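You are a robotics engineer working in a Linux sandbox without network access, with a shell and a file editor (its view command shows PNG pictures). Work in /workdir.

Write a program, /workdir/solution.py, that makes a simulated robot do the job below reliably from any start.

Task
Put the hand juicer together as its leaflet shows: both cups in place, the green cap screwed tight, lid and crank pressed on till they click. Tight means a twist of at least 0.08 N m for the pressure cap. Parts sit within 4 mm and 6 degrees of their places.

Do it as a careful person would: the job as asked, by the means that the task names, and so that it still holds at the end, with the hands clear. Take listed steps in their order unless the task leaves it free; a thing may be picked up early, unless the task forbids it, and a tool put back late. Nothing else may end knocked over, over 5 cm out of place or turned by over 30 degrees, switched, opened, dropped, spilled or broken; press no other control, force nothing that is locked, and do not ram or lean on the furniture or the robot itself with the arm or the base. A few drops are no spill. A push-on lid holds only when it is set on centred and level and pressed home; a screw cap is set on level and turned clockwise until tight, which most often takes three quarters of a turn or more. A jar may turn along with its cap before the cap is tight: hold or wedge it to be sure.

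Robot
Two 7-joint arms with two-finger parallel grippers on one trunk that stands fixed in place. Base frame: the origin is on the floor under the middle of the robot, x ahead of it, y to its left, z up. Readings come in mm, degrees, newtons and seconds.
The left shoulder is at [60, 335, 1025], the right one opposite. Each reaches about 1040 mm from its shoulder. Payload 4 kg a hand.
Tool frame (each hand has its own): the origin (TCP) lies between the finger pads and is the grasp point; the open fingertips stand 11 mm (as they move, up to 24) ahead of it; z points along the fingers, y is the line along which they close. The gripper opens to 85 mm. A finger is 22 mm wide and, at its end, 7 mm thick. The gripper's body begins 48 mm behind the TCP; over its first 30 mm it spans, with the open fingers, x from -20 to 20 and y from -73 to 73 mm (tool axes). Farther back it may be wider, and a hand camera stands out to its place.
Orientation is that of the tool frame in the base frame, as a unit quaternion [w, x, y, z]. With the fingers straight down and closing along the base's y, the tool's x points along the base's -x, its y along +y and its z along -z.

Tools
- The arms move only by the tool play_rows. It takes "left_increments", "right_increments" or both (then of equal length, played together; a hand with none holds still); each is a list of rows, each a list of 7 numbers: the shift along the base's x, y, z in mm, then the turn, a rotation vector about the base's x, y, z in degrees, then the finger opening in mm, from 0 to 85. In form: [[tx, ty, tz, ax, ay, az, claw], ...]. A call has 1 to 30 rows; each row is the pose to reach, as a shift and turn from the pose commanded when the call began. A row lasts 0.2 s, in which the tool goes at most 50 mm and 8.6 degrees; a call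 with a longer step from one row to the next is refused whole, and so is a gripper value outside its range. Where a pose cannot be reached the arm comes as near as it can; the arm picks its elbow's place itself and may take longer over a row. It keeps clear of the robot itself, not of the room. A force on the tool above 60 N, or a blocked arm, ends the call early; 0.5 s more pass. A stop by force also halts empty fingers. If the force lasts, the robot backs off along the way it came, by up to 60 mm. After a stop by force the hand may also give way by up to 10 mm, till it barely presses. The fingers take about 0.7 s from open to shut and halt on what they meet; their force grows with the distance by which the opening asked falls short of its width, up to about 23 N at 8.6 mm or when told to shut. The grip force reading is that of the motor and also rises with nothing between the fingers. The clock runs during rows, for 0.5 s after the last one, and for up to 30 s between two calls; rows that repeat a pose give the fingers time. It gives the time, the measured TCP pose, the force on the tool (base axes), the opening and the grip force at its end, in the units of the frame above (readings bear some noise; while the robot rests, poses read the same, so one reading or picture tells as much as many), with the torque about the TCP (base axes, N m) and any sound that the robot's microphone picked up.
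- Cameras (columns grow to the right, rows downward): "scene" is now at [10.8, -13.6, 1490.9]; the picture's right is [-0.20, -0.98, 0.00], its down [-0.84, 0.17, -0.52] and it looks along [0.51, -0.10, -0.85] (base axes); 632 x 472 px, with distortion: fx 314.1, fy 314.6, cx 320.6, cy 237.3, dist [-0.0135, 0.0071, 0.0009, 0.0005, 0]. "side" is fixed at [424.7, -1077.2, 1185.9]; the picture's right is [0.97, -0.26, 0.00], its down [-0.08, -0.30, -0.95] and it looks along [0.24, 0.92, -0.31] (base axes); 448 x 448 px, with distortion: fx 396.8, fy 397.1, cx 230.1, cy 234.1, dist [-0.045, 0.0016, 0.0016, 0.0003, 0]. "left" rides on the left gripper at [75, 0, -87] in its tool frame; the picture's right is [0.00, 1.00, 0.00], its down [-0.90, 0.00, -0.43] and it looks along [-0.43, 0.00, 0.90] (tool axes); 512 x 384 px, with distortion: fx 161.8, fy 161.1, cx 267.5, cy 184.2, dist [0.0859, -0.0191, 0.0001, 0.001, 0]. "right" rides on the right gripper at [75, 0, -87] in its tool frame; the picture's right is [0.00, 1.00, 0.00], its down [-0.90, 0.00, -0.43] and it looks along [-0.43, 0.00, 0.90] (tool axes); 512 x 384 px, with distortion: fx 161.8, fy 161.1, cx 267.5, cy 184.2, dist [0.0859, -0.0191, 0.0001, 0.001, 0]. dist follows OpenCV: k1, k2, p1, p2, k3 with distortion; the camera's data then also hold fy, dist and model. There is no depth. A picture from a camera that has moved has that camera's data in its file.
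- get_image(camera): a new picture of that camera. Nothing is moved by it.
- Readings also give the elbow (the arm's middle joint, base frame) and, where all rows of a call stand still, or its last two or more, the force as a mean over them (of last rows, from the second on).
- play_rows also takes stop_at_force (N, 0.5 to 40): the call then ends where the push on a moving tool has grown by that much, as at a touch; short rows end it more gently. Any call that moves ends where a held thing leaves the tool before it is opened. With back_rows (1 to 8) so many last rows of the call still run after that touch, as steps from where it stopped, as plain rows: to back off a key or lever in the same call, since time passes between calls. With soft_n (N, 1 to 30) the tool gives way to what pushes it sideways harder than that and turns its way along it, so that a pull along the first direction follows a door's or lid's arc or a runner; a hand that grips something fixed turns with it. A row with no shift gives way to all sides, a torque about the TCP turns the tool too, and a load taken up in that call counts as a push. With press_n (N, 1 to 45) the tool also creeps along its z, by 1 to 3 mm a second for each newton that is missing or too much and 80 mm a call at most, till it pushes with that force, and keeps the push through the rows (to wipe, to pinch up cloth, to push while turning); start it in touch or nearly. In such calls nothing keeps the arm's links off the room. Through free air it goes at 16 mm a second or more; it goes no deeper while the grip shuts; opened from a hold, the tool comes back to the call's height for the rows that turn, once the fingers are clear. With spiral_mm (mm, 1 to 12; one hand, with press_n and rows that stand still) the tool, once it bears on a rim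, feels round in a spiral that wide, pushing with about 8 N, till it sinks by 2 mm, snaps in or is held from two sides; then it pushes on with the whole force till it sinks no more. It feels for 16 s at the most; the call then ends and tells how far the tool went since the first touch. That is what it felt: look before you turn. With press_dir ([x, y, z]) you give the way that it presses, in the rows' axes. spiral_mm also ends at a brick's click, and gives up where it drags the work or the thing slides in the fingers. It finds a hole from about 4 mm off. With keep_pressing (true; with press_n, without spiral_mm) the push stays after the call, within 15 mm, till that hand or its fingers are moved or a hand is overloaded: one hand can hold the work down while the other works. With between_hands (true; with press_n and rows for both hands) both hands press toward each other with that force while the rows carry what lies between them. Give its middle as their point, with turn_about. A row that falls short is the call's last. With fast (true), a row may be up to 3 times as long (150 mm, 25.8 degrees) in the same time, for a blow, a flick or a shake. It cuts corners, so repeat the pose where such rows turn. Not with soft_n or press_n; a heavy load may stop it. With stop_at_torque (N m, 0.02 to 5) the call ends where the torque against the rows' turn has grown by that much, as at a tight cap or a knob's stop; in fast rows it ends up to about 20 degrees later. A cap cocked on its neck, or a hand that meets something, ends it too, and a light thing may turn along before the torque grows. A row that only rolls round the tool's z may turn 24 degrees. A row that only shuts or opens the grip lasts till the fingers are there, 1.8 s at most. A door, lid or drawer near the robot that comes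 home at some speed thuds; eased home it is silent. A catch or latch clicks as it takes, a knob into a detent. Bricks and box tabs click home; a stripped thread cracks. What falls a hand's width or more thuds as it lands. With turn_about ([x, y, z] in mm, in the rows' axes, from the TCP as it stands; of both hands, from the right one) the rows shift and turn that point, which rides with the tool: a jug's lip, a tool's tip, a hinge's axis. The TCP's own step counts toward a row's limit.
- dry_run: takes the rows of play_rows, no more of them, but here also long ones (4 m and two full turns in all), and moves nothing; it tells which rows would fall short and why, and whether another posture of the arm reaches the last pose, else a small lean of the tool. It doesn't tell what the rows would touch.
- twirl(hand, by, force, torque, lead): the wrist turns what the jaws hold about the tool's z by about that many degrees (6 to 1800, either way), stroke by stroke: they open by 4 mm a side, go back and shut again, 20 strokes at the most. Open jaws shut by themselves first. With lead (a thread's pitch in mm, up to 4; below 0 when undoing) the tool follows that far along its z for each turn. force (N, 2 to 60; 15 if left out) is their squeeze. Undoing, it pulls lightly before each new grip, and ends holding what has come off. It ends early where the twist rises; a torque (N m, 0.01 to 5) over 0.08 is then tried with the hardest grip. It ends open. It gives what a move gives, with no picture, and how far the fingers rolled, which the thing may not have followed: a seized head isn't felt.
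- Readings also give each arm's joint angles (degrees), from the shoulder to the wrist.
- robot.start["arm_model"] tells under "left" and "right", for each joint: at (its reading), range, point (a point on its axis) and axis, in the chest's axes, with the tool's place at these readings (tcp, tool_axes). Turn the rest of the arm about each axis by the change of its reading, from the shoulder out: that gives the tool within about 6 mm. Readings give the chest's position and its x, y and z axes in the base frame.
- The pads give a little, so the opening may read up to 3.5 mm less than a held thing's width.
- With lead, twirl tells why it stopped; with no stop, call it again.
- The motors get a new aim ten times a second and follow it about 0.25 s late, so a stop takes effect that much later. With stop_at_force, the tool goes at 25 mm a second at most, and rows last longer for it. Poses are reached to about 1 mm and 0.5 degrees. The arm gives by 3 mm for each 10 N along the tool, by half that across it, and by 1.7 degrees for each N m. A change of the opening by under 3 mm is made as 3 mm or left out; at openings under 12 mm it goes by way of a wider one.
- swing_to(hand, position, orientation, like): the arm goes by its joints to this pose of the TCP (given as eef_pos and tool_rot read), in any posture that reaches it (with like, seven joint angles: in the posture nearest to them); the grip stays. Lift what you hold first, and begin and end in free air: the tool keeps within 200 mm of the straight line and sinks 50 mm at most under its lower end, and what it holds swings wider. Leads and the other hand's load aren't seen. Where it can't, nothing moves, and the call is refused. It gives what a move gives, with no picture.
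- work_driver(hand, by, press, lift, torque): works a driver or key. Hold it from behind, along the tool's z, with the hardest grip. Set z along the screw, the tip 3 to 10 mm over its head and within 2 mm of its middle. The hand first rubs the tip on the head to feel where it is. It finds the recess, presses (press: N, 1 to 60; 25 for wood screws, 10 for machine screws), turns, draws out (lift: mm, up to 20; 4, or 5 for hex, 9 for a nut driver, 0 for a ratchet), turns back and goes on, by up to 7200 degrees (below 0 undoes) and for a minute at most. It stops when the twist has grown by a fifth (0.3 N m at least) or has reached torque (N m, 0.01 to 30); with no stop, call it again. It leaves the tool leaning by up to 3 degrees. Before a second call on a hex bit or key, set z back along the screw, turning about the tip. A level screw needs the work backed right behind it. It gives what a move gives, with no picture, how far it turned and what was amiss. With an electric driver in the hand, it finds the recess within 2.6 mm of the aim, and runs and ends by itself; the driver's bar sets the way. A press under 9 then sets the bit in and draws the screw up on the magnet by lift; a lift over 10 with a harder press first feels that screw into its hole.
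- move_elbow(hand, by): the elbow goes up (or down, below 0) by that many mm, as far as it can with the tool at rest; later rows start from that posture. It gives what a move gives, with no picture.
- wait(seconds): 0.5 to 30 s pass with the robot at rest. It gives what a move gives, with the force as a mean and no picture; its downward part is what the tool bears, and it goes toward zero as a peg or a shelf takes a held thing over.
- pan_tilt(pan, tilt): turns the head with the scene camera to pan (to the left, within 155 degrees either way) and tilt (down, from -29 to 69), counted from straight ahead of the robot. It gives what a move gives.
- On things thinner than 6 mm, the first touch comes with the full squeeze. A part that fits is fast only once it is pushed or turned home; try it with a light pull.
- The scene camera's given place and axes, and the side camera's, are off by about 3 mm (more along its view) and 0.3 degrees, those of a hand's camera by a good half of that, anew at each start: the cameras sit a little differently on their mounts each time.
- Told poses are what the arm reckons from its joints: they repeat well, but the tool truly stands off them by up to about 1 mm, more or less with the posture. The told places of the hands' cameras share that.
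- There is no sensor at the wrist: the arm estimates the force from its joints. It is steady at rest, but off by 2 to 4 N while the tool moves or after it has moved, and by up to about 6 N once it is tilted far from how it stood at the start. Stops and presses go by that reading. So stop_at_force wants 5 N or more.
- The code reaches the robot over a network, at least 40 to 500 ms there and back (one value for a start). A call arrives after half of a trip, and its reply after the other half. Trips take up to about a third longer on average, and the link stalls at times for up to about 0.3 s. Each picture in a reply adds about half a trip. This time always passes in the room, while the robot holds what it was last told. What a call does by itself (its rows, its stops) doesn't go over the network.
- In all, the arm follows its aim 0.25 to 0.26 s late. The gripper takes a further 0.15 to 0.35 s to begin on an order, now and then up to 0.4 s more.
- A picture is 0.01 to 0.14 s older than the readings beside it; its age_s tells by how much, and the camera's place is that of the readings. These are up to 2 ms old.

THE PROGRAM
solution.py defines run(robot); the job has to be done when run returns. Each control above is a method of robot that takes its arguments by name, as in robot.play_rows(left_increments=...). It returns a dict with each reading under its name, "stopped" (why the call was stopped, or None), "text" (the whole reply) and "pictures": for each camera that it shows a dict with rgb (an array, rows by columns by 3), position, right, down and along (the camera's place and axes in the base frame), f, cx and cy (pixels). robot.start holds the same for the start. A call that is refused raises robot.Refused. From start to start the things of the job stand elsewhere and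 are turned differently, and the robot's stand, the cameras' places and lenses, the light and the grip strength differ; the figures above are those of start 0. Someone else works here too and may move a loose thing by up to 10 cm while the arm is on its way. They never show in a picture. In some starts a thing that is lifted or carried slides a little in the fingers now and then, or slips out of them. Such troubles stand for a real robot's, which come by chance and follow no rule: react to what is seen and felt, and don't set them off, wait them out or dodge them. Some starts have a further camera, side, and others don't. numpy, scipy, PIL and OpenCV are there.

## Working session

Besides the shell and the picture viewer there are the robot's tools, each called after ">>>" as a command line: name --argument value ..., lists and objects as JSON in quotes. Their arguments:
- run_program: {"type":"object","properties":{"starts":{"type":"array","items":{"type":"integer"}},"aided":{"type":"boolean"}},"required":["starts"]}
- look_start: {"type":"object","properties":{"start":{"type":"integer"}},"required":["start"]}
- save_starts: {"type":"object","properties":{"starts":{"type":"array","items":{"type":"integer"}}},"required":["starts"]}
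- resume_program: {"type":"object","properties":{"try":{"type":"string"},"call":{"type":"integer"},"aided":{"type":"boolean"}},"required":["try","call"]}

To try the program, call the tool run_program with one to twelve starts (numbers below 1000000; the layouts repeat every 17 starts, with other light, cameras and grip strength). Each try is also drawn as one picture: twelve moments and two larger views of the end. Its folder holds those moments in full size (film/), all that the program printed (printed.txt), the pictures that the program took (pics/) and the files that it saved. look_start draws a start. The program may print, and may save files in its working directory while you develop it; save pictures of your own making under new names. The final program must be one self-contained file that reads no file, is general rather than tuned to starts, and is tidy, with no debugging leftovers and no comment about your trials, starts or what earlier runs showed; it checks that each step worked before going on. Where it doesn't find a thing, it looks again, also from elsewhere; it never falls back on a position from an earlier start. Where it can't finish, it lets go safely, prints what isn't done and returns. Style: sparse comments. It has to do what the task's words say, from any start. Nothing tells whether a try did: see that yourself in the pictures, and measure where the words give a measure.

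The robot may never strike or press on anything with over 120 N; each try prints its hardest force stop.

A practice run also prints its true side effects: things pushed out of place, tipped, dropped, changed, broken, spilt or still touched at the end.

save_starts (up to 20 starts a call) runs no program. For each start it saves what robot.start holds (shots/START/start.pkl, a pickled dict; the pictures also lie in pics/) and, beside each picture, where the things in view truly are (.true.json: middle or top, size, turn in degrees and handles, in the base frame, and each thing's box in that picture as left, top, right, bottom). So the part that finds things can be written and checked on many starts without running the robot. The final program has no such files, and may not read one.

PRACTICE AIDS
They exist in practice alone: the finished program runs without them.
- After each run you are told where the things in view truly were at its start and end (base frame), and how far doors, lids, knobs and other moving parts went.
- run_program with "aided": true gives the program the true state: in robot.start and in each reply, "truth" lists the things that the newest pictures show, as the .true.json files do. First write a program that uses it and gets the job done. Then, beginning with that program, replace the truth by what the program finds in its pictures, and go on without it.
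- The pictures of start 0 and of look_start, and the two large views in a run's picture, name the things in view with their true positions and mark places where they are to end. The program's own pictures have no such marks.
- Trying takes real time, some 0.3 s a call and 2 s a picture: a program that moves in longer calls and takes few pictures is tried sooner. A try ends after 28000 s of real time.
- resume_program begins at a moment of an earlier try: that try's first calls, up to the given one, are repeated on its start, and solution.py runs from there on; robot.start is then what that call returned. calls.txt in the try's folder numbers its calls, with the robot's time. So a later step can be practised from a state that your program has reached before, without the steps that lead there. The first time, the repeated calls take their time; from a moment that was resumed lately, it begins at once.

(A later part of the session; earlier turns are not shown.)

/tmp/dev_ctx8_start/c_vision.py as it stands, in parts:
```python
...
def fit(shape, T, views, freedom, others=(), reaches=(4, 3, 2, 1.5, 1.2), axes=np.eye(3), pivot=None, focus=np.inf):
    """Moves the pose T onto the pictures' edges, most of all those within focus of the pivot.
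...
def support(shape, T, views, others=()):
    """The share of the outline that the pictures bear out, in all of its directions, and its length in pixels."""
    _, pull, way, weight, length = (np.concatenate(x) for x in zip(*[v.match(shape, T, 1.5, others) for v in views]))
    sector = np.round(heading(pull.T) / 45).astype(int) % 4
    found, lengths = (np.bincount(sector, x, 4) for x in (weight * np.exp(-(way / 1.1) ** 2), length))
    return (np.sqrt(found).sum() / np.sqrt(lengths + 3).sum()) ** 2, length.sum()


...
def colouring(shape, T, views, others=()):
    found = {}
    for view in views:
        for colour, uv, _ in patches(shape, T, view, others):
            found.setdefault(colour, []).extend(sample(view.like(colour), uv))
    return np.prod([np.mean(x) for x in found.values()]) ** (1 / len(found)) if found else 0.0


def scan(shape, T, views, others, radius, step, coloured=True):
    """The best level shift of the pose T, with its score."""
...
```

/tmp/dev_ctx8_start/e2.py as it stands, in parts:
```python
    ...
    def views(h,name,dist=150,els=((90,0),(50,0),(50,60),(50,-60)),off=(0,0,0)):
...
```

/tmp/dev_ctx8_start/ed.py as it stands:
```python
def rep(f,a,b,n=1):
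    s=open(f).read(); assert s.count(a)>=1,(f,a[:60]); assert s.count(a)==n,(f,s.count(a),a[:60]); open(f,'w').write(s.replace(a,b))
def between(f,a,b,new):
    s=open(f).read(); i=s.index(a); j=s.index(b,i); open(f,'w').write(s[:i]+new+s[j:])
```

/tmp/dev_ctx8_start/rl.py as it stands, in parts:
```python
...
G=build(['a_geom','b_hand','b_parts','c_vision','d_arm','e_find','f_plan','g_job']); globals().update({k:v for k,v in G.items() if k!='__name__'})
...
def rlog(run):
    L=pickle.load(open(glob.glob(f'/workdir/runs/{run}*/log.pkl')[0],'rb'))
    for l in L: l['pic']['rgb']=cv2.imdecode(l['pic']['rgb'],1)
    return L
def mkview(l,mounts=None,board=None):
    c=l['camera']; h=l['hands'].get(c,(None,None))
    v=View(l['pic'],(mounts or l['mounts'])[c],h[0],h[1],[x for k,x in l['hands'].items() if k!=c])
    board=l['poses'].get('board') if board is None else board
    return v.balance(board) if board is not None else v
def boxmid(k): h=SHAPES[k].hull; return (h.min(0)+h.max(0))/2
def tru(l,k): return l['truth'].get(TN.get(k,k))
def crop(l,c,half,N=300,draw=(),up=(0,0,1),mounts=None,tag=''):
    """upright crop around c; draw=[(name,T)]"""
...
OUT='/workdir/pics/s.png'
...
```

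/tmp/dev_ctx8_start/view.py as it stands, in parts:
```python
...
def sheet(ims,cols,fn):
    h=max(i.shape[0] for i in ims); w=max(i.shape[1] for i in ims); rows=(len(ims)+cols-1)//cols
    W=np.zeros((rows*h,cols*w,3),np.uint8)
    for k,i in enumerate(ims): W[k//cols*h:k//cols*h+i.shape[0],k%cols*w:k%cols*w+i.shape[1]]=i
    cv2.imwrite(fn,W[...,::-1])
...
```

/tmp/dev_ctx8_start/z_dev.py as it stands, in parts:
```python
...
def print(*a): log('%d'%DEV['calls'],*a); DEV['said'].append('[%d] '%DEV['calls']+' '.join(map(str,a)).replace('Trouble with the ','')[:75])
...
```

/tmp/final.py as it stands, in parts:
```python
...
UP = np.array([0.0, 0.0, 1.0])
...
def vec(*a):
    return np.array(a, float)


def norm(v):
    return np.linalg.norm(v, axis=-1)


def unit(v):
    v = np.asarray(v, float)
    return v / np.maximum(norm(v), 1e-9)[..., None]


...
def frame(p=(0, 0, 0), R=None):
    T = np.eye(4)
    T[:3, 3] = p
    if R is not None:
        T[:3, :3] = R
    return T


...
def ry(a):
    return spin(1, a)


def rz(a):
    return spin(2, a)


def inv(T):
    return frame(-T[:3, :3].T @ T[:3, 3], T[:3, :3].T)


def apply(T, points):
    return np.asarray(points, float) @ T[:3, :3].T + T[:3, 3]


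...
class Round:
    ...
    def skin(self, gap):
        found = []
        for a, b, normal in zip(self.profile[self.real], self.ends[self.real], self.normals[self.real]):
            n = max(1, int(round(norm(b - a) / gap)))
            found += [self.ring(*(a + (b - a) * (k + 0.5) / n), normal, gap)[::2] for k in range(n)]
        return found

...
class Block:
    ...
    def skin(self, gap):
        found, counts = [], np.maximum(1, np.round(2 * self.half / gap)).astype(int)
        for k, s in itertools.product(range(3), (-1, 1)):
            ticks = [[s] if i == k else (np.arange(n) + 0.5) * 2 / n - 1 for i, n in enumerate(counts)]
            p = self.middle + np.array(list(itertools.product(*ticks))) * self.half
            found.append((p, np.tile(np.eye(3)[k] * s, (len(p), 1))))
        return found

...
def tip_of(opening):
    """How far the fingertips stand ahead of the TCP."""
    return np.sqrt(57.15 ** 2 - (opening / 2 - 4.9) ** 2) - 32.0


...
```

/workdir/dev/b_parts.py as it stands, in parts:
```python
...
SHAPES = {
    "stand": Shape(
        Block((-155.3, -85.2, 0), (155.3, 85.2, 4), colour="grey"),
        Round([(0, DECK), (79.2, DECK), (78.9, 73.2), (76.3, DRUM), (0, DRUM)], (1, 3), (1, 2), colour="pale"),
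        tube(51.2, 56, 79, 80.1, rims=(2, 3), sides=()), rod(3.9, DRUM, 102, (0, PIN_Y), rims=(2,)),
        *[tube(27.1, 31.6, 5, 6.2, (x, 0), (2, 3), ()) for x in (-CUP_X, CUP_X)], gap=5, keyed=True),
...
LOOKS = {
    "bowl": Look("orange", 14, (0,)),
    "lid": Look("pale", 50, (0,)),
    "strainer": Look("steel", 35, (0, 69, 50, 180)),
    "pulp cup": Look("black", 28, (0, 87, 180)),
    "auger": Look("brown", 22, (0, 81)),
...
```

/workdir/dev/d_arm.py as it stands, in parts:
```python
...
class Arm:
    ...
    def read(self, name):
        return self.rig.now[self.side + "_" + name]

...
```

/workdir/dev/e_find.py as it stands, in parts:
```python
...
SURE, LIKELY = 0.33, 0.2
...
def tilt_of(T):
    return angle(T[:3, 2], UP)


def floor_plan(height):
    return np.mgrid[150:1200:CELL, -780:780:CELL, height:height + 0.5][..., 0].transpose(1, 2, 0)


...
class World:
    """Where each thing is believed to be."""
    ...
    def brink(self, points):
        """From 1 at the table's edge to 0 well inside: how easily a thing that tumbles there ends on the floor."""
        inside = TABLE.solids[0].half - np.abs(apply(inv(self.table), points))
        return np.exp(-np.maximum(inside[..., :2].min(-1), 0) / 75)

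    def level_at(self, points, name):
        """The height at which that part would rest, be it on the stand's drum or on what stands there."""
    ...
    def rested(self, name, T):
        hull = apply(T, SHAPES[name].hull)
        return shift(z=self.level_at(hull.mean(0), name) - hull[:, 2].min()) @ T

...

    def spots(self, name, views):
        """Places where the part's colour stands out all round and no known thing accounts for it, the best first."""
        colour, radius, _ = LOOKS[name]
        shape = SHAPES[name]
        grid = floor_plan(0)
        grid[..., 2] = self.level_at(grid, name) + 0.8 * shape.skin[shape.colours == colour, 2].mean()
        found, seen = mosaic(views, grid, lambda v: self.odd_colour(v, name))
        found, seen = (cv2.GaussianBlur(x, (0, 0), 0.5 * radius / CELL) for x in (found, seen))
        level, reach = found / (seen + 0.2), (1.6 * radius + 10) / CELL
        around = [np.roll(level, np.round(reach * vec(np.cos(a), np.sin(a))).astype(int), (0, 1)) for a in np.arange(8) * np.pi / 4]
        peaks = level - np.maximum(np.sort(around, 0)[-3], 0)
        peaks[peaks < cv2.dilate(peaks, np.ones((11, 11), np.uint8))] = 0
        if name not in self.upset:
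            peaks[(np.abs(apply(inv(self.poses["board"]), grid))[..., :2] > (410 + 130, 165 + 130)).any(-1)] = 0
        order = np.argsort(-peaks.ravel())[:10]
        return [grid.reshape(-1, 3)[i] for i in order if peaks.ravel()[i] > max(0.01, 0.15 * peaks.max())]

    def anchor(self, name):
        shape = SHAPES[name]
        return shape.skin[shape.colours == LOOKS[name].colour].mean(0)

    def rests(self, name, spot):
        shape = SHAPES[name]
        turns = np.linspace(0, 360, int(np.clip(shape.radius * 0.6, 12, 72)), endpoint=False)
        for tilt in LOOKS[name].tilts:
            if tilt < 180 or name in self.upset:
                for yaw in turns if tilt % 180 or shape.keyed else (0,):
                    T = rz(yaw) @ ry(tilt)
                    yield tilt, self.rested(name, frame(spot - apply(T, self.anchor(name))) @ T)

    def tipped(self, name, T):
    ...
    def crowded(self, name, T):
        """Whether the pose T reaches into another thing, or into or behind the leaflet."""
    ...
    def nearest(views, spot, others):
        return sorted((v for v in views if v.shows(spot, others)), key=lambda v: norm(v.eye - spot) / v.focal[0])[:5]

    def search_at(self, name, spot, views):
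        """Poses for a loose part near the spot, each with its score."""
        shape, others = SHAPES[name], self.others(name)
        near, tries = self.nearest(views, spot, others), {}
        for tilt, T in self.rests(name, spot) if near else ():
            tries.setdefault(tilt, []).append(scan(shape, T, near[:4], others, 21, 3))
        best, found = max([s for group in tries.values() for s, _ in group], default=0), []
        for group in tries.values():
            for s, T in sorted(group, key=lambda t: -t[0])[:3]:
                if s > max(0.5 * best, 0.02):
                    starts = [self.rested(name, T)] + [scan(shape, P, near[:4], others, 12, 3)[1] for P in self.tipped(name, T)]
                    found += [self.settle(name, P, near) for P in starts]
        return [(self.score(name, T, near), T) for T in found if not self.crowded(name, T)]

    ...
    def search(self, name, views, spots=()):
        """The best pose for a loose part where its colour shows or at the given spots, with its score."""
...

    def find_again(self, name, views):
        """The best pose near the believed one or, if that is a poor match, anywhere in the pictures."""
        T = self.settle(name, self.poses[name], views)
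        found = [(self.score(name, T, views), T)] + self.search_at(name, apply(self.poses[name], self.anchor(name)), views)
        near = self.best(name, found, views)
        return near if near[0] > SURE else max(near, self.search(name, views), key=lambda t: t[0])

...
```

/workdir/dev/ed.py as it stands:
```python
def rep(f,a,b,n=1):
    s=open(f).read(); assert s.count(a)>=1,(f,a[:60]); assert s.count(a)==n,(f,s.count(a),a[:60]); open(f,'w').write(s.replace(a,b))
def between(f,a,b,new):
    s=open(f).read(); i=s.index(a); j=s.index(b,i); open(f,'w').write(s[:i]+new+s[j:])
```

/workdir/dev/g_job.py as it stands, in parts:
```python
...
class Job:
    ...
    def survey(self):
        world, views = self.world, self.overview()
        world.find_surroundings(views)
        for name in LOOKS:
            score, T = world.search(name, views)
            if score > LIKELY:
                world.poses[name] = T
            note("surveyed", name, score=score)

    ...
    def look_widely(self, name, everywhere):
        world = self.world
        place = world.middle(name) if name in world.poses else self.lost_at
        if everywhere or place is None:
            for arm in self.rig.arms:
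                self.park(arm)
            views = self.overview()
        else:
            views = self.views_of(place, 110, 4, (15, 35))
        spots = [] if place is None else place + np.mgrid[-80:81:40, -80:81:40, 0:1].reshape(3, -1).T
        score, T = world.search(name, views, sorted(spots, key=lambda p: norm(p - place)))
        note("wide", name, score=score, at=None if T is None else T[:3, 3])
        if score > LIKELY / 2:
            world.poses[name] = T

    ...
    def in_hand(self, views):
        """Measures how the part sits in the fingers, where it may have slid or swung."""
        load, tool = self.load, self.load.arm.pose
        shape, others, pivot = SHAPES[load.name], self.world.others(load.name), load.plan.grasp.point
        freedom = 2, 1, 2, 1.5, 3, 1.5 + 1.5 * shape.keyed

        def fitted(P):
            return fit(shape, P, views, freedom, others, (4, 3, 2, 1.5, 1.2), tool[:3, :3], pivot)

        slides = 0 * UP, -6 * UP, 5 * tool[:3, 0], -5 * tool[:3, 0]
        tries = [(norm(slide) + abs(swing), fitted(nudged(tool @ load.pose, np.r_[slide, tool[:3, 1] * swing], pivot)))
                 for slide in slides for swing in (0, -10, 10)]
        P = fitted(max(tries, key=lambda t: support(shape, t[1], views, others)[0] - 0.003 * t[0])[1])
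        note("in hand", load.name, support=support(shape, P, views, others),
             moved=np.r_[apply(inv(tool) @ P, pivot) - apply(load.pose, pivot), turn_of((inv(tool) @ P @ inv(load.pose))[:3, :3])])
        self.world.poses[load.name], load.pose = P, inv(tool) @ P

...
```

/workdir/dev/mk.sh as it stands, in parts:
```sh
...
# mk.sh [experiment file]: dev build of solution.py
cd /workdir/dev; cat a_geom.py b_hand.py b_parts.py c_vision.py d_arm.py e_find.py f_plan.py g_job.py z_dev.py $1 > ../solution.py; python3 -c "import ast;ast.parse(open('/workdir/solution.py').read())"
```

View /workdir/pics/s.png

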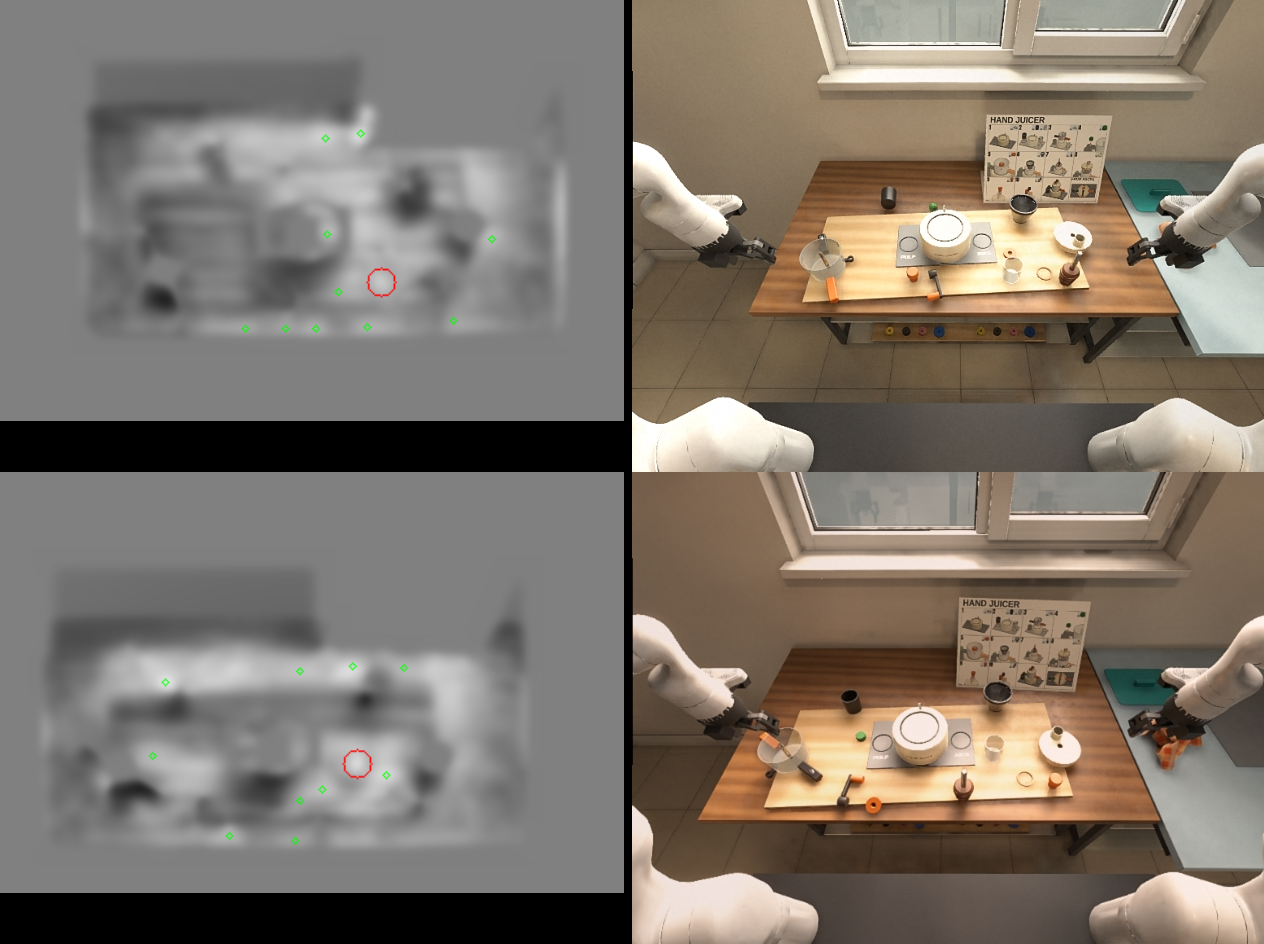

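```bash
cd /workdir/dev; grep -n "^def scan" -A26 c_vision.py; cat > t.py <<'E'
from rl import *
def outlines(self, name, views):
    shape, others = SHAPES[name], self.others(name)
    def match(spot):
        near = self.nearest(views, spot, others)[:3]
        return max((scan(shape, T, near, others, 21, 3)[0] for _, T in self.rests(name, spot) if near and not self.crowded(name, T)), default=0)
    grid = apply(self.poses["board"], np.mgrid[-520:521:40, -280:281:40, 0:1].reshape(3, -1).T)
    grid[:, 2] = self.level_at(grid, name) + self.anchor(name)[2]
    return sorted(((match(p),p) for p in grid), key=lambda t:-t[0])[:10]
def one(a):
    run,name=a
    L=rlog(run); l=L[13]; W=World(); W.poses=dict(l['poses']); W.poses.pop(name,None)
    W.table=pickle.load(open(f'/workdir/runs/{run}/ck_pulp_cup.pkl','rb'))['table']
    V=[mkview(x,l['mounts'],W.poses['board']) for x in L[:13]]
    c=vec(*tru(L[12],name)['centre']); t=time.time()
    S=outlines(W,name,V); return run,name,round(time.time()-t),[(round(float(s),2),int(norm((p-c)[:2]))) for s,p in S]
from multiprocessing import Pool
for r in Pool(2).imap(one,[('044_start235','juice cup'),('043_start227','juice cup'),('041_start204','strainer'),('044_start249','strainer')]): print(r,flush=True)
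E
timeout 550 python3 t.py
```

```text
222:def scan(shape, T, views, others, radius, step, coloured=True):
223-    """The best level shift of the pose T, with its score."""
224-    ticks = np.arange(-radius, radius + 0.1, step)
225-    shifts = np.array(list(itertools.product(ticks, ticks)), np.float32)
226-    edge, count, tint, tinted = np.zeros(len(shifts)), 20, np.zeros(len(shifts)), 5
227-
228-    def moved(uv, J):
229-        return uv + (shifts @ J[:, :, :2].reshape(-1, 2).T).reshape(len(shifts), -1, 2)
230-
231-    for view in views:
232-        _, uv, n, J, _ = view.outline(shape, T, others)
233-        uv, n, J = (x[::len(n) // 90 + 1] for x in (uv, n, J))
234-        doubled = np.c_[n[:, 0] ** 2 - n[:, 1] ** 2, 2 * n[:, 0] * n[:, 1]]
235-        edge += sample(view.ways, moved(uv, J)).reshape(len(shifts), -1) @ doubled.ravel()
236-        count += len(uv)
237-        for colour, uv, J in patches(shape, T, view, others) if coloured else ():
238-            tint += sample(view.like(colour), moved(uv[::2], J[::2])).sum(1)
239-            tinted += len(uv[::2])
240-    score = edge / count * (0.3 + tint / tinted)
241-    return score.max(), shift(*shifts[score.argmax()]) @ T
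242-
243-
244-def calibrate(views, shape, T, freedom, trust):
245-    """Corrects the cameras' mounts in place, from their own fingertips and from a shape that they all see."""
246-    mounts = list({id(v.mount): v.mount for v in views}.values())
247-    slack = vec(2, 2, 3, 0.2, 0.2, 0.2)
248-    scale = np.r_[freedom, np.tile(slack, len(mounts))]
('044_start235', 'juice cup', 88, [(0.37, 327), (0.35, 14), (0.35, 169), (0.33, 133), (0.31, 315), (0.31, 426), (0.28, 101), (0.27, 186), (0.27, 327), (0.26, 277)])
('043_start227', 'juice cup', 89, [(0.46, 11), (0.38, 329), (0.36, 456), (0.36, 92), (0.35, 335), (0.3, 535), (0.3, 327), (0.3, 112), (0.28, 89), (0.28, 94)])
('041_start204', 'strainer', 268, [(0.35, 5), (0.23, 523), (0.21, 208), (0.2, 486), (0.19, 481), (0.19, 204), (0.18, 247), (0.18, 44), (0.17, 38), (0.17, 51)])
('044_start249', 'strainer', 277, [(0.31, 12), (0.23, 674), (0.23, 727), (0.23, 700), (0.23, 626), (0.22, 27), (0.21, 759), (0.21, 586), (0.2, 649), (0.2, 422)])
```

```bash
cd /workdir/dev; cat > t.py <<'E'
from ed import *
rep('e_find.py','''    def spots(self, name, views):
        """Places where the part's colour stands out all round and no known thing accounts for it, the best first."""
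        colour, radius, _ = LOOKS[name]
        shape = SHAPES[name]
        grid = floor_plan(0)
        grid[..., 2] = self.level_at(grid, name) + 0.8 * shape.skin[shape.colours == colour, 2].mean()
''','''    def haunts(self, name):
        """A grid of places for the part, and which of them count: those near the board, or all if it may have tumbled."""
        grid = floor_plan(0)
        grid[..., 2] = self.level_at(grid, name) + 0.8 * self.anchor(name)[2]
        beyond = np.abs(apply(inv(self.poses["board"]), grid)) - SHAPES["board"].solids[0].half
        return grid, (beyond[..., :2] < 130).all(-1) | (name in self.upset)

    def spots(self, name, views):
        """Places where the part's colour stands out all round and no known thing accounts for it, the best first."""
        radius, (grid, possible) = LOOKS[name].radius, self.haunts(name)
''')
rep('e_find.py','''        peaks[peaks < cv2.dilate(peaks, np.ones((11, 11), np.uint8))] = 0
        if name not in self.upset:
            peaks[(np.abs(apply(inv(self.poses["board"]), grid))[..., :2] > (410 + 130, 165 + 130)).any(-1)] = 0
''','''        peaks[(peaks < cv2.dilate(peaks, np.ones((11, 11), np.uint8))) | ~possible] = 0
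''')
rep('e_find.py','''    def rests(self, name, spot):
        shape = SHAPES[name]
        turns = np.linspace(0, 360, int(np.clip(shape.radius * 0.6, 12, 72)), endpoint=False)
        for tilt in LOOKS[name].tilts:
            if tilt < 180 or name in self.upset:
                for yaw in turns if tilt % 180 or shape.keyed else (0,):
                    T = rz(yaw) @ ry(tilt)
                    yield tilt, self.rested(name, frame(spot - apply(T, self.anchor(name))) @ T)
''','''    def tilts(self, name):
        return [tilt for tilt in LOOKS[name].tilts if tilt < 180 or name in self.upset]

    def rests(self, name, spot, tilt):
        shape, anchor = SHAPES[name], self.anchor(name)
        count = int(np.clip(shape.radius * 0.6, 12, 72)) if tilt % 180 or shape.keyed else 1
        turns = [rz(yaw) @ ry(tilt) for yaw in np.arange(count) * 360 / count]
        return [self.rested(name, frame(spot - apply(T, anchor)) @ T) for T in turns]
''')
rep('e_find.py','''        near, tries = self.nearest(views, spot, others), {}
        for tilt, T in self.rests(name, spot) if near else ():
            tries.setdefault(tilt, []).append(scan(shape, T, near[:4], others, 21, 3))
        best, found = max([s for group in tries.values() for s, _ in group], default=0), []
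        for group in tries.values():
''','''        near = self.nearest(views, spot, others)
        tries = [[scan(shape, T, near[:4], others, 21, 3) for T in self.rests(name, spot, tilt)] for tilt in self.tilts(name) if near]
        best, found = max([s for group in tries for s, _ in group], default=0), []
        for group in tries:
''')
rep('e_find.py','''    def find_again(self, name, views):''','''    def hunt(self, name, views, spots=()):
        """Like search; where the colour does not lead to the part, its outline is tried all over the table."""
        shape, others, (grid, possible) = SHAPES[name], self.others(name), self.haunts(name)
        places = grid[::10, ::10][(possible & (self.brink(grid) < 1))[::10, ::10]]
        best = self.search(name, views, spots)
        for tilt in self.tilts(name):
            if best[0] < SURE:
                sights = ((spot, self.nearest(views, spot, others)[:3]) for spot in places)
                matches = [max(scan(shape, T, near, others, 21, 3)[0] for T in self.rests(name, spot, tilt)) if near else 0 for spot, near in sights]
                found = [hit for spot in places[np.argsort(matches)[-12:]] for hit in self.search_at(name, spot, views)]
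                best = max(best, self.best(name, found, views), key=lambda t: t[0])
        return best

    def find_again(self, name, views):''')
rep('g_job.py','''            score, T = world.search(name, views)
            if score > LIKELY:''','''            score, T = world.hunt(name, views)
            if score > LIKELY:''')
rep('g_job.py','score, T = world.search(name, views, sorted(','score, T = world.hunt(name, views, sorted(')
E
python3 t.py; grep -n "Look = \|\"board\":\|^TABLE" b_parts.py; cat > t.py <<'E'
from rl import *
def one(a):
    run,name=a
    L=rlog(run); l=L[13]; W=World(); W.poses={k:v for k,v in l['poses'].items() if k not in list(LOOKS)[list(LOOKS).index(name):]}
    W.table=pickle.load(open(f'/workdir/runs/{run}/ck_pulp_cup.pkl','rb'))['table']
    V=[mkview(x,l['mounts'],W.poses['board']) for x in L[:13]]
    c=vec(*tru(L[12],name)['centre']); t=time.time(); s0,T0=W.search(name,V); t1=time.time()
    s,T=W.hunt(name,V); return run,name,round(t1-t),round(time.time()-t1),round(float(s0),2),round(float(s),2),(apply(T,boxmid(name))-c).round(1).tolist(),round(float(tilt_of(T)))
from multiprocessing import Pool
for r in Pool(2).imap(one,[('044_start235','juice cup'),('043_start227','juice cup'),('041_start204','strainer'),('044_start249','strainer'),('044_start237','juice cup'),('044_start240','seal'),('034_start121','seal')]): print(r,flush=True)
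E
timeout 570 python3 t.py
```

```text
48:TABLE = Shape(Block((-600, -350, -1), (600, 350, 0)), gap=20)
50:TABLE_Z, BOARD_Z, LEAFLET_LEAN = 740.0, 752.0, 27.0
53:Look = namedtuple("Look", "colour radius tilts")
('044_start235', 'juice cup', 5, 15, 0.14, 0.44, [-0.3, 0.4, -0.1], 0)
('043_start227', 'juice cup', 6, 15, 0.16, 0.48, [-0.4, -0.7, 0.1], 0)
('041_start204', 'strainer', 9, 26, 0.19, 0.38, [0.3, -0.8, -0.9], 51)
('044_start249', 'strainer', 11, 153, 0.26, 0.44, [0.5, 1.3, -1.7], 71)
('044_start237', 'juice cup', 7, 20, 0.27, 0.38, [-0.6, -0.3, -0.3], 0)
('044_start240', 'seal', 5, 46, 0.28, 0.28, [-0.7, -0.1, 0.2], 0)
('034_start121', 'seal', 4, 44, 0.23, 0.23, [-0.3, 0.1, 0.4], 0)
```

```bash
cd /workdir/dev; grep "seal" ../runs/044_start242/notes.txt | cut -c1-200; grep -c "lowered" ../runs/04[134]*/notes.txt | awk -F: '$2>11'; grep -h lowered ../runs/0[34]*/notes.txt | awk '{for(i=1;i<=NF;i++) if($i ~ /^left=/){v=substr($i,6)+0; if(v>=4.5) print $4}}' | sort | uniq -c
```

```text
24 40s surveyed seal: score=0.65 err[-0.0 0.6 0.3] tilt 0:0
275 542s located seal: score=0.74 by=0.37 err[-0.1 0.4 0.0] tilt 0:0
275 542s plan seal: arm=left kind=[0 0 0] cost=0.04 final=True opening=61 goal=[509.2 93.4 869.8] err[-0.1 0.4 0.0] tilt 0:0
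281 554s pregrasp seal: score=0.75 err[-0.1 0.4 0.0] tilt 0:0
284 562s gripped seal: width=36.00 expected=39 err[-0.2 0.4 -1.3] tilt 0:0
286 564s in hand seal: support=[0.68 180.3] moved=[-2.3 0.05 4.2 -0.04 -2.9 0.00] err[-0.6 0.4 -0.6] tilt 1:1
293 576s in hand seal: support=[0.37 298.7] moved=[-3.6 -0.10 0.62 0.72 -5.7 0.07] err[2.4 2.2 -10.1] tilt 0:3
297 586s lowered seal: left=32.48 force=[-0.60 0.20 0.60] err[3.6 4.4 -11.2] tilt 0:8
301 588s in hand seal: support=[0.44 294.5] moved=[0.04 0.46 -0.42 0.11 0.51 0.02] err[4.0 4.0 -11.1] tilt 0:9
305 598s lowered seal: left=32.93 force=[-0.20 0.80 0.50] err[3.5 4.8 -10.7] tilt 0:8
309 601s in hand seal: support=[0.45 296.7] moved=[0.18 0.01 0.07 -0.16 -0.28 -0.02] err[4.1 4.0 -10.0] tilt 0:8
313 611s lowered seal: left=32.47 force=[0.00 0.50 0.50] err[3.8 4.5 -11.2] tilt 0:8
317 613s in hand seal: support=[0.45 293.9] moved=[-0.09 -0.12 -0.10 0.06 0.19 0.01] err[3.5 4.3 -10.8] tilt 0:8
321 624s lowered seal: left=32.66 force=[-0.40 -0.30 1.1] err[3.6 4.2 -11.0] tilt 0:8
325 626s in hand seal: support=[0.44 295.4] moved=[-0.61 0.15 -0.37 -0.06 -0.18 -0.01] err[3.5 4.0 -11.1] tilt 0:8
329 636s lowered seal: left=33.03 force=[-0.30 0.20 0.20] err[3.8 5.3 -10.6] tilt 0:8
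333 639s in hand seal: support=[0.43 295.2] moved=[0.20 -0.05 0.05 0.06 -0.02 0.01] err[3.9 4.3 -10.6] tilt 0:8
335 646s lowered seal: left=33.20 force=[1.0 0.20 4.9] err[3.7 4.6 -10.5] tilt 0:8
339 648s in hand seal: support=[0.46 289.2] moved=[0.38 -0.11 0.01 0.14 0.13 0.02] err[3.8 4.4 -10.4] tilt 0:9
343 658s lowered seal: left=33.04 force=[-0.60 -0.10 1.1] err[3.9 4.2 -10.6] tilt 0:8
347 660s in hand seal: support=[0.43 292.9] moved=[-0.33 0.05 0.17 -0.37 -0.15 -0.05] err[3.5 4.2 -10.5] tilt 0:8
351 671s lowered seal: left=32.92 force=[-0.80 0.40 0.30] err[3.7 4.7 -10.8] tilt 0:8
355 673s in hand seal: support=[0.45 292.4] moved=[0.02 -0.09 0.07 -0.00 -0.27 -0.00] err[4.2 4.8 -10.2] tilt 0:8
358 683s lowered seal: left=0.94 force=[1.4 2.0 3.0] err[3.6 4.5 -10.9] tilt 0:8
366 703s seated seal: share=0.73 off=[0.43 -0.35 0.05] tilt=0.54 yaw=0.00 err[-1.1 -0.5 0.6] tilt 0:0
../runs/044_start242/notes.txt:18
../runs/044_start247/notes.txt:12
      5 auger:
      2 crank:
      1 juice
     15 seal:
      2 strainer:
```

```bash
cd /workdir/dev; cat > t.py <<'E'
from rl import *
L=rlog('044_start242'); ims=[]
for i,l in enumerate(L):
    if l['call'] in (281,286,292,293,298,300,301):
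        t=tru(l,'seal'); P=L[i+1]['poses']['seal'] if l['call'] in (286,293,301) else l['poses']['seal']
        A=l['hands']['left'][0]
        print(l['call'],l['camera'],t['centre'],t['tilt'],t['foot_top_z'],'tool',A[:3,3].round(1),'in tool',apply(inv(A),vec(*t['centre'])).round(1),'est',apply(inv(A)@P,boxmid('seal')).round(1),l['hands']['left'][1])
        ims.append(crop(l,t['centre'],45,300,[('seal',P)]))
sheet(ims,4,OUT)
E
python3 t.py; grep -n '"seal"' b_parts.py -A2 | head
```

```text
281 left [377.0, -5.0, 756.0] 0 [752.0, 761.0] tool [376.7  -3.5 821.3] in tool [ 1.   1.1 65.3] est [ 0.7  0.8 65.3] 61.2
286 left [378.0, -5.0, 781.0] 1 [776.0, 786.0] tool [377.6  -4.7 801.4] in tool [ 0.7  0.  20.4] est [  51.  -155.  -128.8] 36.0
292 left [506.0, 91.0, 940.0] 3 [934.0, 945.0] tool [507.5  92.4 955.3] in tool [ 1.3  0.2 15.4] est [-2.5  0.2 25.3] 36.0
293 right [506.0, 91.0, 940.0] 3 [934.0, 945.0] tool [507.5  92.4 955.3] in tool [ 1.3  0.2 15.4] est [-4.7 -0.4 48.3] 36.0
298 right [506.0, 89.0, 918.0] 8 [909.0, 926.0] tool [508.1  91.7 933.3] in tool [ 1.1 -0.6 15.6] est [-6.2  0.  25.9] 36.0
300 left [505.0, 90.0, 941.0] 9 [932.0, 949.0] tool [507.8  92.1 956.4] in tool [ 1.1  0.1 15.8] est [-6.2  0.  25.9] 36.0
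301 right [505.0, 90.0, 941.0] 9 [932.0, 949.0] tool [507.8  92.1 956.4] in tool [ 1.1  0.1 15.8] est [-9.7 -0.9 48.2] 36.0
28:    "seal": Shape(tube(6.3, 20, 0, 9, colour="orange"), gap=2),
29-    "strainer": Shape(
30-        Round([(21.2, 0), (21.2, 4), (43.5, 62), (41.9, 62), (19.5, 4), (5.5, 4), (5.5, 0)], (0, 4, 5), (1,), colour="steel"),
--
60:    "seal": Look("orange", 16, (0, 25)),
61-    "pusher": Look("orange", 15, (0, 80, 180)),
62-    "crank": Look("orange", 12, (0, 86, -86)),
```

View /workdir/pics/s.png

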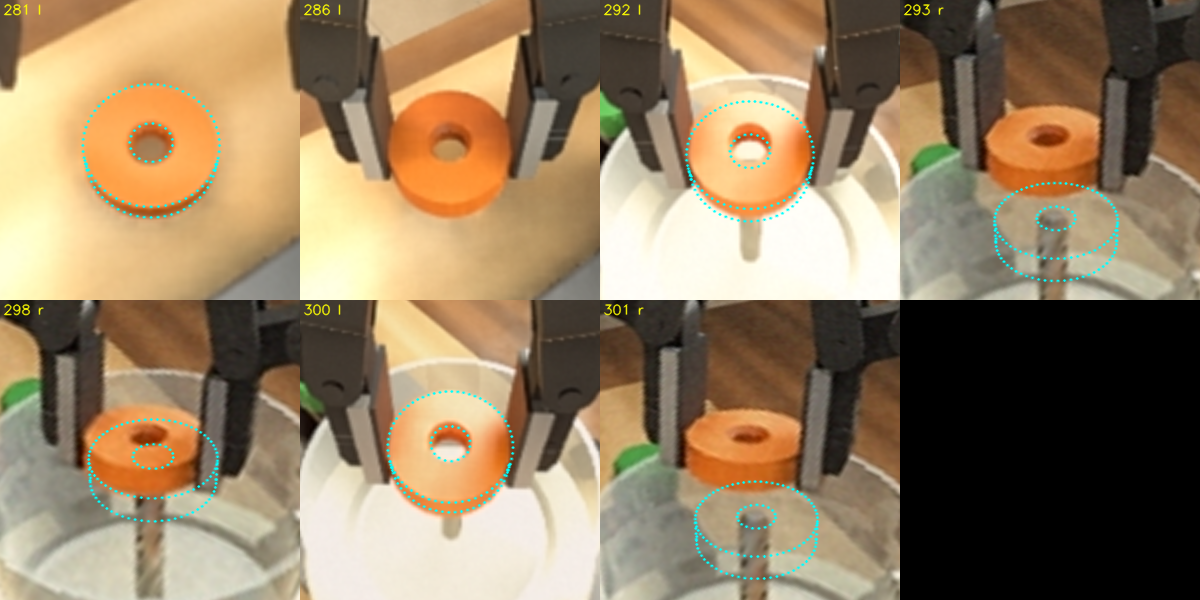

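```bash
cd /workdir/dev; cat > t.py <<'E'
from ed import *
rep('g_job.py','''        slides = 0 * UP, -6 * UP, 5 * tool[:3, 0], -5 * tool[:3, 0]
''','''        slides = [0 * UP, -6 * UP, 5 * tool[:3, 0], -5 * tool[:3, 0]]
        if len(views) > 1:
            slides += [depth * unit(apply(tool @ load.pose, pivot) - views[0].eye) for depth in (-12, -6, 6, 12)]
''')
E
python3 t.py; cat > thand2.py <<'E'
from rl import *
import re,types
G['note']=lambda *a,**k:None
def one(d):
    run=d.split('/')[-1]; L=rlog(run); out=[]
    txt=open(d+'/notes.txt').read()
    for c,name,ex in re.findall(r'^(\d+) \S+ in hand ([a-z ]+): .*err\[(.*?)\].*\n\d+ \S+ base .*eyes=2',txt,re.M):
        e0=norm(vec(*map(float,ex.split())))
        if e0<2.5 and int(c)%5: continue
        i=[k for k,l in enumerate(L) if l['call']==int(c)][0]; a,b=L[i-1],L[i]
        tool,o=a['hands'][a['camera']]; W=World(); W.poses=dict(b['poses']); P=W.poses[name]
        job=Job.__new__(Job); job.world=W
        job.load=types.SimpleNamespace(name=name,pose=inv(tool)@P,arm=types.SimpleNamespace(pose=tool),plan=types.SimpleNamespace(grasp=types.SimpleNamespace(point=apply(inv(P)@tool,(0,0,tip_of(o)-6)))))
        job.in_hand([mkview(a),mkview(b)])
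        out.append((run[-3:],c,name,round(float(e0),1),round(float(norm(apply(W.poses[name],boxmid(name))-tru(b,name)['centre'])),1)))
    return out
if __name__=='__main__':
    from multiprocessing import Pool
    R=sum(Pool(2).map(one,sorted(glob.glob('/workdir/runs/04[134]*')+glob.glob('/workdir/runs/03[78]*')),1),[])
    print([r for r in R if max(r[3:])>2.5]); ok=np.array([r[3:] for r in R if r[3]<2.5]); print(len(ok),ok.mean(0),ok.max(0))
E
timeout 570 python3 thand2.py
```

```text
[('153', '263', 'seal', 5.3, 0.7), ('153', '321', 'strainer', 2.6, 0.9), ('153', '485', 'crank', 3.7, 0.4), ('154', '283', 'seal', 4.5, 0.8), ('154', '403', 'auger', 7.0, 1.6), ('155', '260', 'seal', 5.1, 8.5), ('155', '267', 'seal', 9.8, 10.0), ('155', '274', 'seal', 10.0, 9.7), ('155', '499', 'pusher', 2.6, 0.4), ('157', '265', 'seal', 4.4, 0.6), ('160', '290', 'seal', 2.8, 1.1), ('160', '357', 'auger', 5.6, 1.1), ('161', '48', 'pulp cup', 6.3, 0.6), ('161', '288', 'seal', 6.1, 1.1), ('162', '278', 'seal', 5.1, 0.5), ('162', '374', 'auger', 4.3, 0.8), ('163', '485', 'crank', 2.9, 1.1), ('164', '309', 'seal', 4.8, 0.7), ('164', '403', 'auger', 3.7, 0.7), ('165', '296', 'seal', 4.8, 1.5), ('166', '83', 'juice cup', 3.0, 2.9), ('166', '90', 'juice cup', 3.0, 0.4), ('166', '276', 'seal', 3.0, 1.2), ('166', '372', 'auger', 7.9, 1.4), ('169', '115', 'bowl', 9.4, 0.6), ('169', '265', 'seal', 4.3, 1.0), ('169', '334', 'auger', 11.2, 1.7), ('170', '46', 'pulp cup', 2.7, 2.5), ('170', '110', 'juice cup', 1.5, 3.1), ('170', '180', 'cap', 5.2, 7.8), ('170', '318', 'seal', 6.3, 2.0), ('170', '515', 'pusher', 3.1, 0.9), ('171', '261', 'seal', 4.0, 0.9), ('171', '514', 'crank', 3.7, 0.8), ('173', '211', 'cap', 2.6, 2.3), ('173', '326', 'seal', 2.9, 1.5), ('174', '146', 'cap', 2.8, 1.1), ('174', '258',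 'seal', 2.8, 1.3), ('174', '509', 'crank', 3.1, 0.5), ('176', '148', 'cap', 2.6, 0.4), ('180', '267', 'seal', 5.7, 1.0), ('180', '493', 'crank', 3.8, 0.7), ('181', '284', 'seal', 4.1, 1.5), ('184', '374', 'seal', 4.9, 0.3), ('184', '409', 'strainer', 2.6, 1.2), ('184', '603', 'crank', 3.7, 0.6), ('186', '276', 'seal', 2.6, 1.3), ('186', '506', 'crank', 2.8, 1.3), ('200', '49', 'pulp cup', 3.3, 2.1), ('200', '149', 'cap', 4.0, 0.6), ('200', '274', 'seal', 4.9, 2.8), ('200', '309', 'strainer', 2.8, 1.2), ('200', '346', 'auger', 9.4, 0.8), ('201', '374', 'seal', 5.3, 0.5), ('202', '83', 'juice cup', 6.2, 1.1), ('202', '262', 'seal', 3.0, 0.8), ('202', '296', 'strainer', 5.3, 2.0), ('203', '117', 'bowl', 5.4, 0.7), ('203', '261', 'seal', 6.0, 0.4), ('204', '319', 'seal', 5.1, 0.6), ('204', '326', 'seal', 7.4, 7.0), ('204', '461', 'auger', 4.8, 0.6), ('204', '642', 'crank', 2.7, 0.5), ('207', '348', 'seal', 4.1, 0.7), ('211', '269', 'seal', 5.5, 1.0), ('211', '277', 'seal', 7.7, 0.5), ('212', '111', 'juice cup', 2.7, 2.2), ('212', '520', 'crank', 2.9, 0.7), ('213', '263', 'seal', 5.4, 0.5), ('214', '275', 'seal', 5.9, 2.3), ('216', '295', 'seal', 4.7, 0.6), ('217', '149', 'bowl', 6.7, 1.0), ('217', '308', 'seal', 3.7, 0.3), ('217', '379', 'auger', 9.0, 0.6), ('218', '377', 'seal', 4.8, 0.8), ('218', '603', 'crank', 4.3, 1.3), ('219', '279', 'seal', 5.0, 1.9), ('220', '270', 'seal', 1.7, 3.4), ('220', '306', 'strainer', 4.2, 0.6), ('220', '340', 'auger', 2.9, 1.1), ('220', '422', 'pusher', 2.6, 1.1), ('225', '289', 'seal', 5.7, 0.6), ('226', '509', 'crank', 4.1, 1.3), ('228', '281', 'seal', 6.0, 7.5), ('228', '422', 'pusher', 3.2, 0.4), ('231', '284', 'seal', 5.5, 2.1), ('233', '176', 'cap', 3.2, 1.1), ('233', '343', 'seal', 3.9, 1.8), ('233', '376', 'strainer', 13.3, 1.7), ('233',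 '383', 'strainer', 8.5, 3.8), ('234', '269', 'seal', 5.3, 1.2), ('234', '340', 'auger', 4.9, 0.5), ('235', '433', 'seal', 5.0, 0.4), ('235', '498', 'auger', 2.6, 0.6), ('235', '658', 'crank', 4.2, 0.7), ('236', '49', 'pulp cup', 2.8, 0.9), ('236', '273', 'seal', 5.7, 1.6), ('237', '274', 'seal', 4.1, 1.8), ('238', '284', 'seal', 3.3, 0.8), ('239', '267', 'seal', 3.5, 0.5), ('239', '332', 'strainer', 2.6, 0.7), ('239', '507', 'crank', 8.7, 0.6), ('240', '271', 'seal', 5.6, 0.7), ('240', '501', 'crank', 2.9, 1.7), ('241', '350', 'seal', 4.9, 0.2), ('242', '293', 'seal', 10.6, 0.9), ('242', '301', 'seal', 12.5, 0.7), ('242', '309', 'seal', 11.5, 10.0), ('242', '317', 'seal', 12.1, 0.8), ('242', '325', 'seal', 12.3, 0.8), ('242', '333', 'seal', 12.1, 0.6), ('242', '339', 'seal', 11.9, 1.1), ('242', '347', 'seal', 11.8, 0.8), ('242', '355', 'seal', 12.0, 1.2), ('242', '420', 'strainer', 3.3, 1.1), ('246', '110', 'juice cup', 2.9, 1.9), ('246', '286', 'seal', 4.3, 1.5), ('246', '433', 'pusher', 3.2, 0.4), ('247', '49', 'pulp cup', 3.1, 1.2), ('247', '84', 'juice cup', 3.0, 0.8), ('247', '151', 'cap', 3.8, 2.2), ('247', '284', 'seal', 7.2, 1.3), ('247', '290', 'seal', 7.6, 8.1)]
90 [1.22333333 0.93666667] [2.4 3.4]
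```

```bash
cd /workdir/dev; cat > t.py <<'E'
from rl import *
import types
G['note']=lambda *a,**k:None
ims=[]
for run,c,name in (('037_start155',260,'seal'),('038_start170',180,'cap'),('041_start204',326,'seal'),('043_start228',281,'seal'),('044_start242',309,'seal'),('044_start247',290,'seal')):
    L=rlog(run); i=[k for k,l in enumerate(L) if l['call']==int(c)][0]; a,b=L[i-1],L[i]
    tool,o=a['hands'][a['camera']]; W=World(); W.poses=dict(b['poses']); P=W.poses[name]
    job=Job.__new__(Job); job.world=W; pv=apply(inv(P)@tool,(0,0,tip_of(o)-6))
    job.load=types.SimpleNamespace(name=name,pose=inv(tool)@P,arm=types.SimpleNamespace(pose=tool),plan=types.SimpleNamespace(grasp=types.SimpleNamespace(point=pv)))
    V=[mkview(a),mkview(b)]; job.in_hand(V); Q=W.poses[name]; t=tru(b,name); sh=SHAPES[name]; ot=W.others(name)
    T0=frame(vec(*t['centre'])-apply(P,boxmid(name)))@P
    T0=fit(sh,T0,V,(1,1,1,5,5,0),ot,(2,1.5,1.2))
    f=lambda X:[round(float(x),2) for x in (*(support(sh,X,[v],ot)[0] for v in V),support(sh,X,V,ot)[0],colouring(sh,X,V,ot))]
    print(run,name,'chosen',f(Q),apply(inv(tool)@Q,boxmid(name)).round(1),'true',f(T0),apply(inv(tool)@T0,boxmid(name)).round(1),'prior',apply(inv(tool)@P,boxmid(name)).round(1),t['tilt'])
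    ims+=[crop(x,t['centre'],40,260,[(name,Q),(name,T0)]) for x in (a,b)]
sheet(ims,4,OUT)
E
python3 t.py; sed -n 135,221p c_vision.py
```

```text
037_start155 seal chosen [0.5, 0.17, 0.42, 0.77] [-5.3 -0.4 28.2] true [0.35, 0.55, 0.44, 0.86] [-0.5 -0.4 21.1] prior [-3.3 -0.2 25.6] 2
038_start170 cap chosen [0.43, 0.4, 0.49, 0.99] [-6.7  0.1 27.4] true [0.31, 0.31, 0.35, 0.98] [-1.6  0.2 22.5] prior [ 2.6  0.2 18.4] 12
041_start204 seal chosen [0.47, 0.23, 0.39, 0.76] [-3.9 -0.3 27.2] true [0.29, 0.55, 0.41, 0.75] [ 0.2  0.8 21.1] prior [-4.2 -0.  27.5] 3
043_start228 seal chosen [0.51, 0.17, 0.4, 0.76] [-3.9 -0.1 26.6] true [0.38, 0.45, 0.44, 0.82] [ 0.5 -0.3 20.4] prior [-3.1 -0.4 25.5] 3
044_start242 seal chosen [0.55, 0.25, 0.46, 0.51] [-5.   0.5 24.4] true [0.44, 0.52, 0.5, 0.58] [ 1.2  0.7 15.3] prior [-6.1  0.5 25.4] 8
044_start247 seal chosen [0.62, 0.05, 0.49, 0.4] [-5.   0.  25.8] true [0.5, 0.45, 0.52, 0.34] [-0.6 -0.4 19.3] prior [-4.7 -0.  25.5] 5
        clean = np.maximum(across ** 2 - 3 * norm(gy * nx - gx * ny) ** 2, 0) * (sample(self.free, at) > 0.99)
        strength = (clean / (across ** 2 + (1.5 * self.grain) ** 2))[:, 1:-1]
        before, here, after = across[:, :-2], across[:, 1:-1], across[:, 2:]
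        strength *= (here >= before) & (here > after)
        best = np.argmax(strength * here ** 0.25 * np.exp(-(offsets[1:-1] / reach) ** 2), 1)
        i = np.arange(len(p)), best
        fine = 0.25 * (after[i] - before[i]) / np.maximum(2 * here[i] - before[i] - after[i], 1e-6)
        length = np.minimum(length, 3.0)
        return p, np.einsum("ni,nij->nj", n, J), offsets[1:-1][best] + np.clip(fine, -0.3, 0.3), strength[i] * length, length


def sample(image, uv):
    flat = np.asarray(uv, np.float32).reshape(-1, 2)
    padded = np.zeros((len(flat) // 256 + 1, 256, 2), np.float32)
    padded.reshape(-1, 2)[:len(flat)] = flat
    found = cv2.remap(image, padded, None, cv2.INTER_LINEAR).reshape((-1,) + image.shape[2:])
    return found[:len(flat)].reshape(np.shape(uv)[:-1] + image.shape[2:])


def covered(points, eye, others):
    hit = np.zeros(len(points), bool)
    for shape, T in others:
        middle, ray = apply(T, shape.middle) - points, eye - points
        t = np.clip((middle * ray).sum(1) / (ray * ray).sum(1), 0, 1)
        near = ~hit & (norm(middle - t[:, None] * ray) < shape.radius)
        if near.any():
            hit[near] = shape.hides(apply(inv(T), points[near]), apply(inv(T), eye))
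    return hit


def lever(points, pull, pivot):
    return np.c_[pull, np.radians(np.cross(points - pivot, pull))]


def robust_step(A, way, weight, reach, so_far):
    step = np.zeros(len(so_far))
    for _ in range(4):
        w = weight / (1 + ((way - A @ step) / (0.3 * reach)) ** 2) / (1 + reach ** 2)
        step = np.linalg.solve((A.T * w) @ A + np.eye(len(step)), (A.T * w) @ way - so_far)
    return step


def fit(shape, T, views, freedom, others=(), reaches=(4, 3, 2, 1.5, 1.2), axes=np.eye(3), pivot=None, focus=np.inf):
    """Moves the pose T onto the pictures' edges, most of all those within focus of the pivot.

    freedom holds the likely errors along and about axes, in mm and degrees.
    """
    pivot = shape.middle if pivot is None else pivot
    basis = np.kron(np.eye(2), axes) * np.asarray(freedom, float)
    total = np.zeros(6)
    for reach in reaches:
        p, pull, way, weight, _ = (np.concatenate(x) for x in zip(*[v.match(shape, T, reach, others) for v in views]))
        weight = weight / (1 + (norm(p - apply(T, pivot)) / focus) ** 4)
        step = robust_step(lever(p, pull, apply(T, pivot)) @ basis, way, weight, reach, total)
        T, total = nudged(T, basis @ step, pivot), total + step
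    return T


def support(shape, T, views, others=()):
    """The share of the outline that the pictures bear out, in all of its directions, and its length in pixels."""
    _, pull, way, weight, length = (np.concatenate(x) for x in zip(*[v.match(shape, T, 1.5, others) for v in views]))
    sector = np.round(heading(pull.T) / 45).astype(int) % 4
    found, lengths = (np.bincount(sector, x, 4) for x in (weight * np.exp(-(way / 1.1) ** 2), length))
    return (np.sqrt(found).sum() / np.sqrt(lengths + 3).sum()) ** 2, length.sum()


def patches(shape, T, view, others):
    """Pixels and pixel slopes of the shape's coloured faces that show, by colour."""
    p, eye = shape.skin + 0.5 * shape.normals, apply(inv(T), view.eye)
    facing = np.flatnonzero(((shape.normals * unit(eye - p)).sum(1) > 0.3) & (shape.colours != ""))
    facing = facing[::len(facing) // 80 + 1]
    facing = facing[~shape.hides(p[facing], eye)]
    p = apply(T, p[facing])
    uv, J = view.slopes(p)
    seen = (sample(view.free, uv) > 0.99) & ~covered(p, view.eye, others)
    colours = shape.colours[facing]
    return [(c, uv[seen & (colours == c)], J[seen & (colours == c)]) for c in sorted(set(colours[seen]))]


def colouring(shape, T, views, others=()):
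    found = {}
    for view in views:
        for colour, uv, _ in patches(shape, T, view, others):
            found.setdefault(colour, []).extend(sample(view.like(colour), uv))
    return np.prod([np.mean(x) for x in found.values()]) ** (1 / len(found)) if found else 0.0
```

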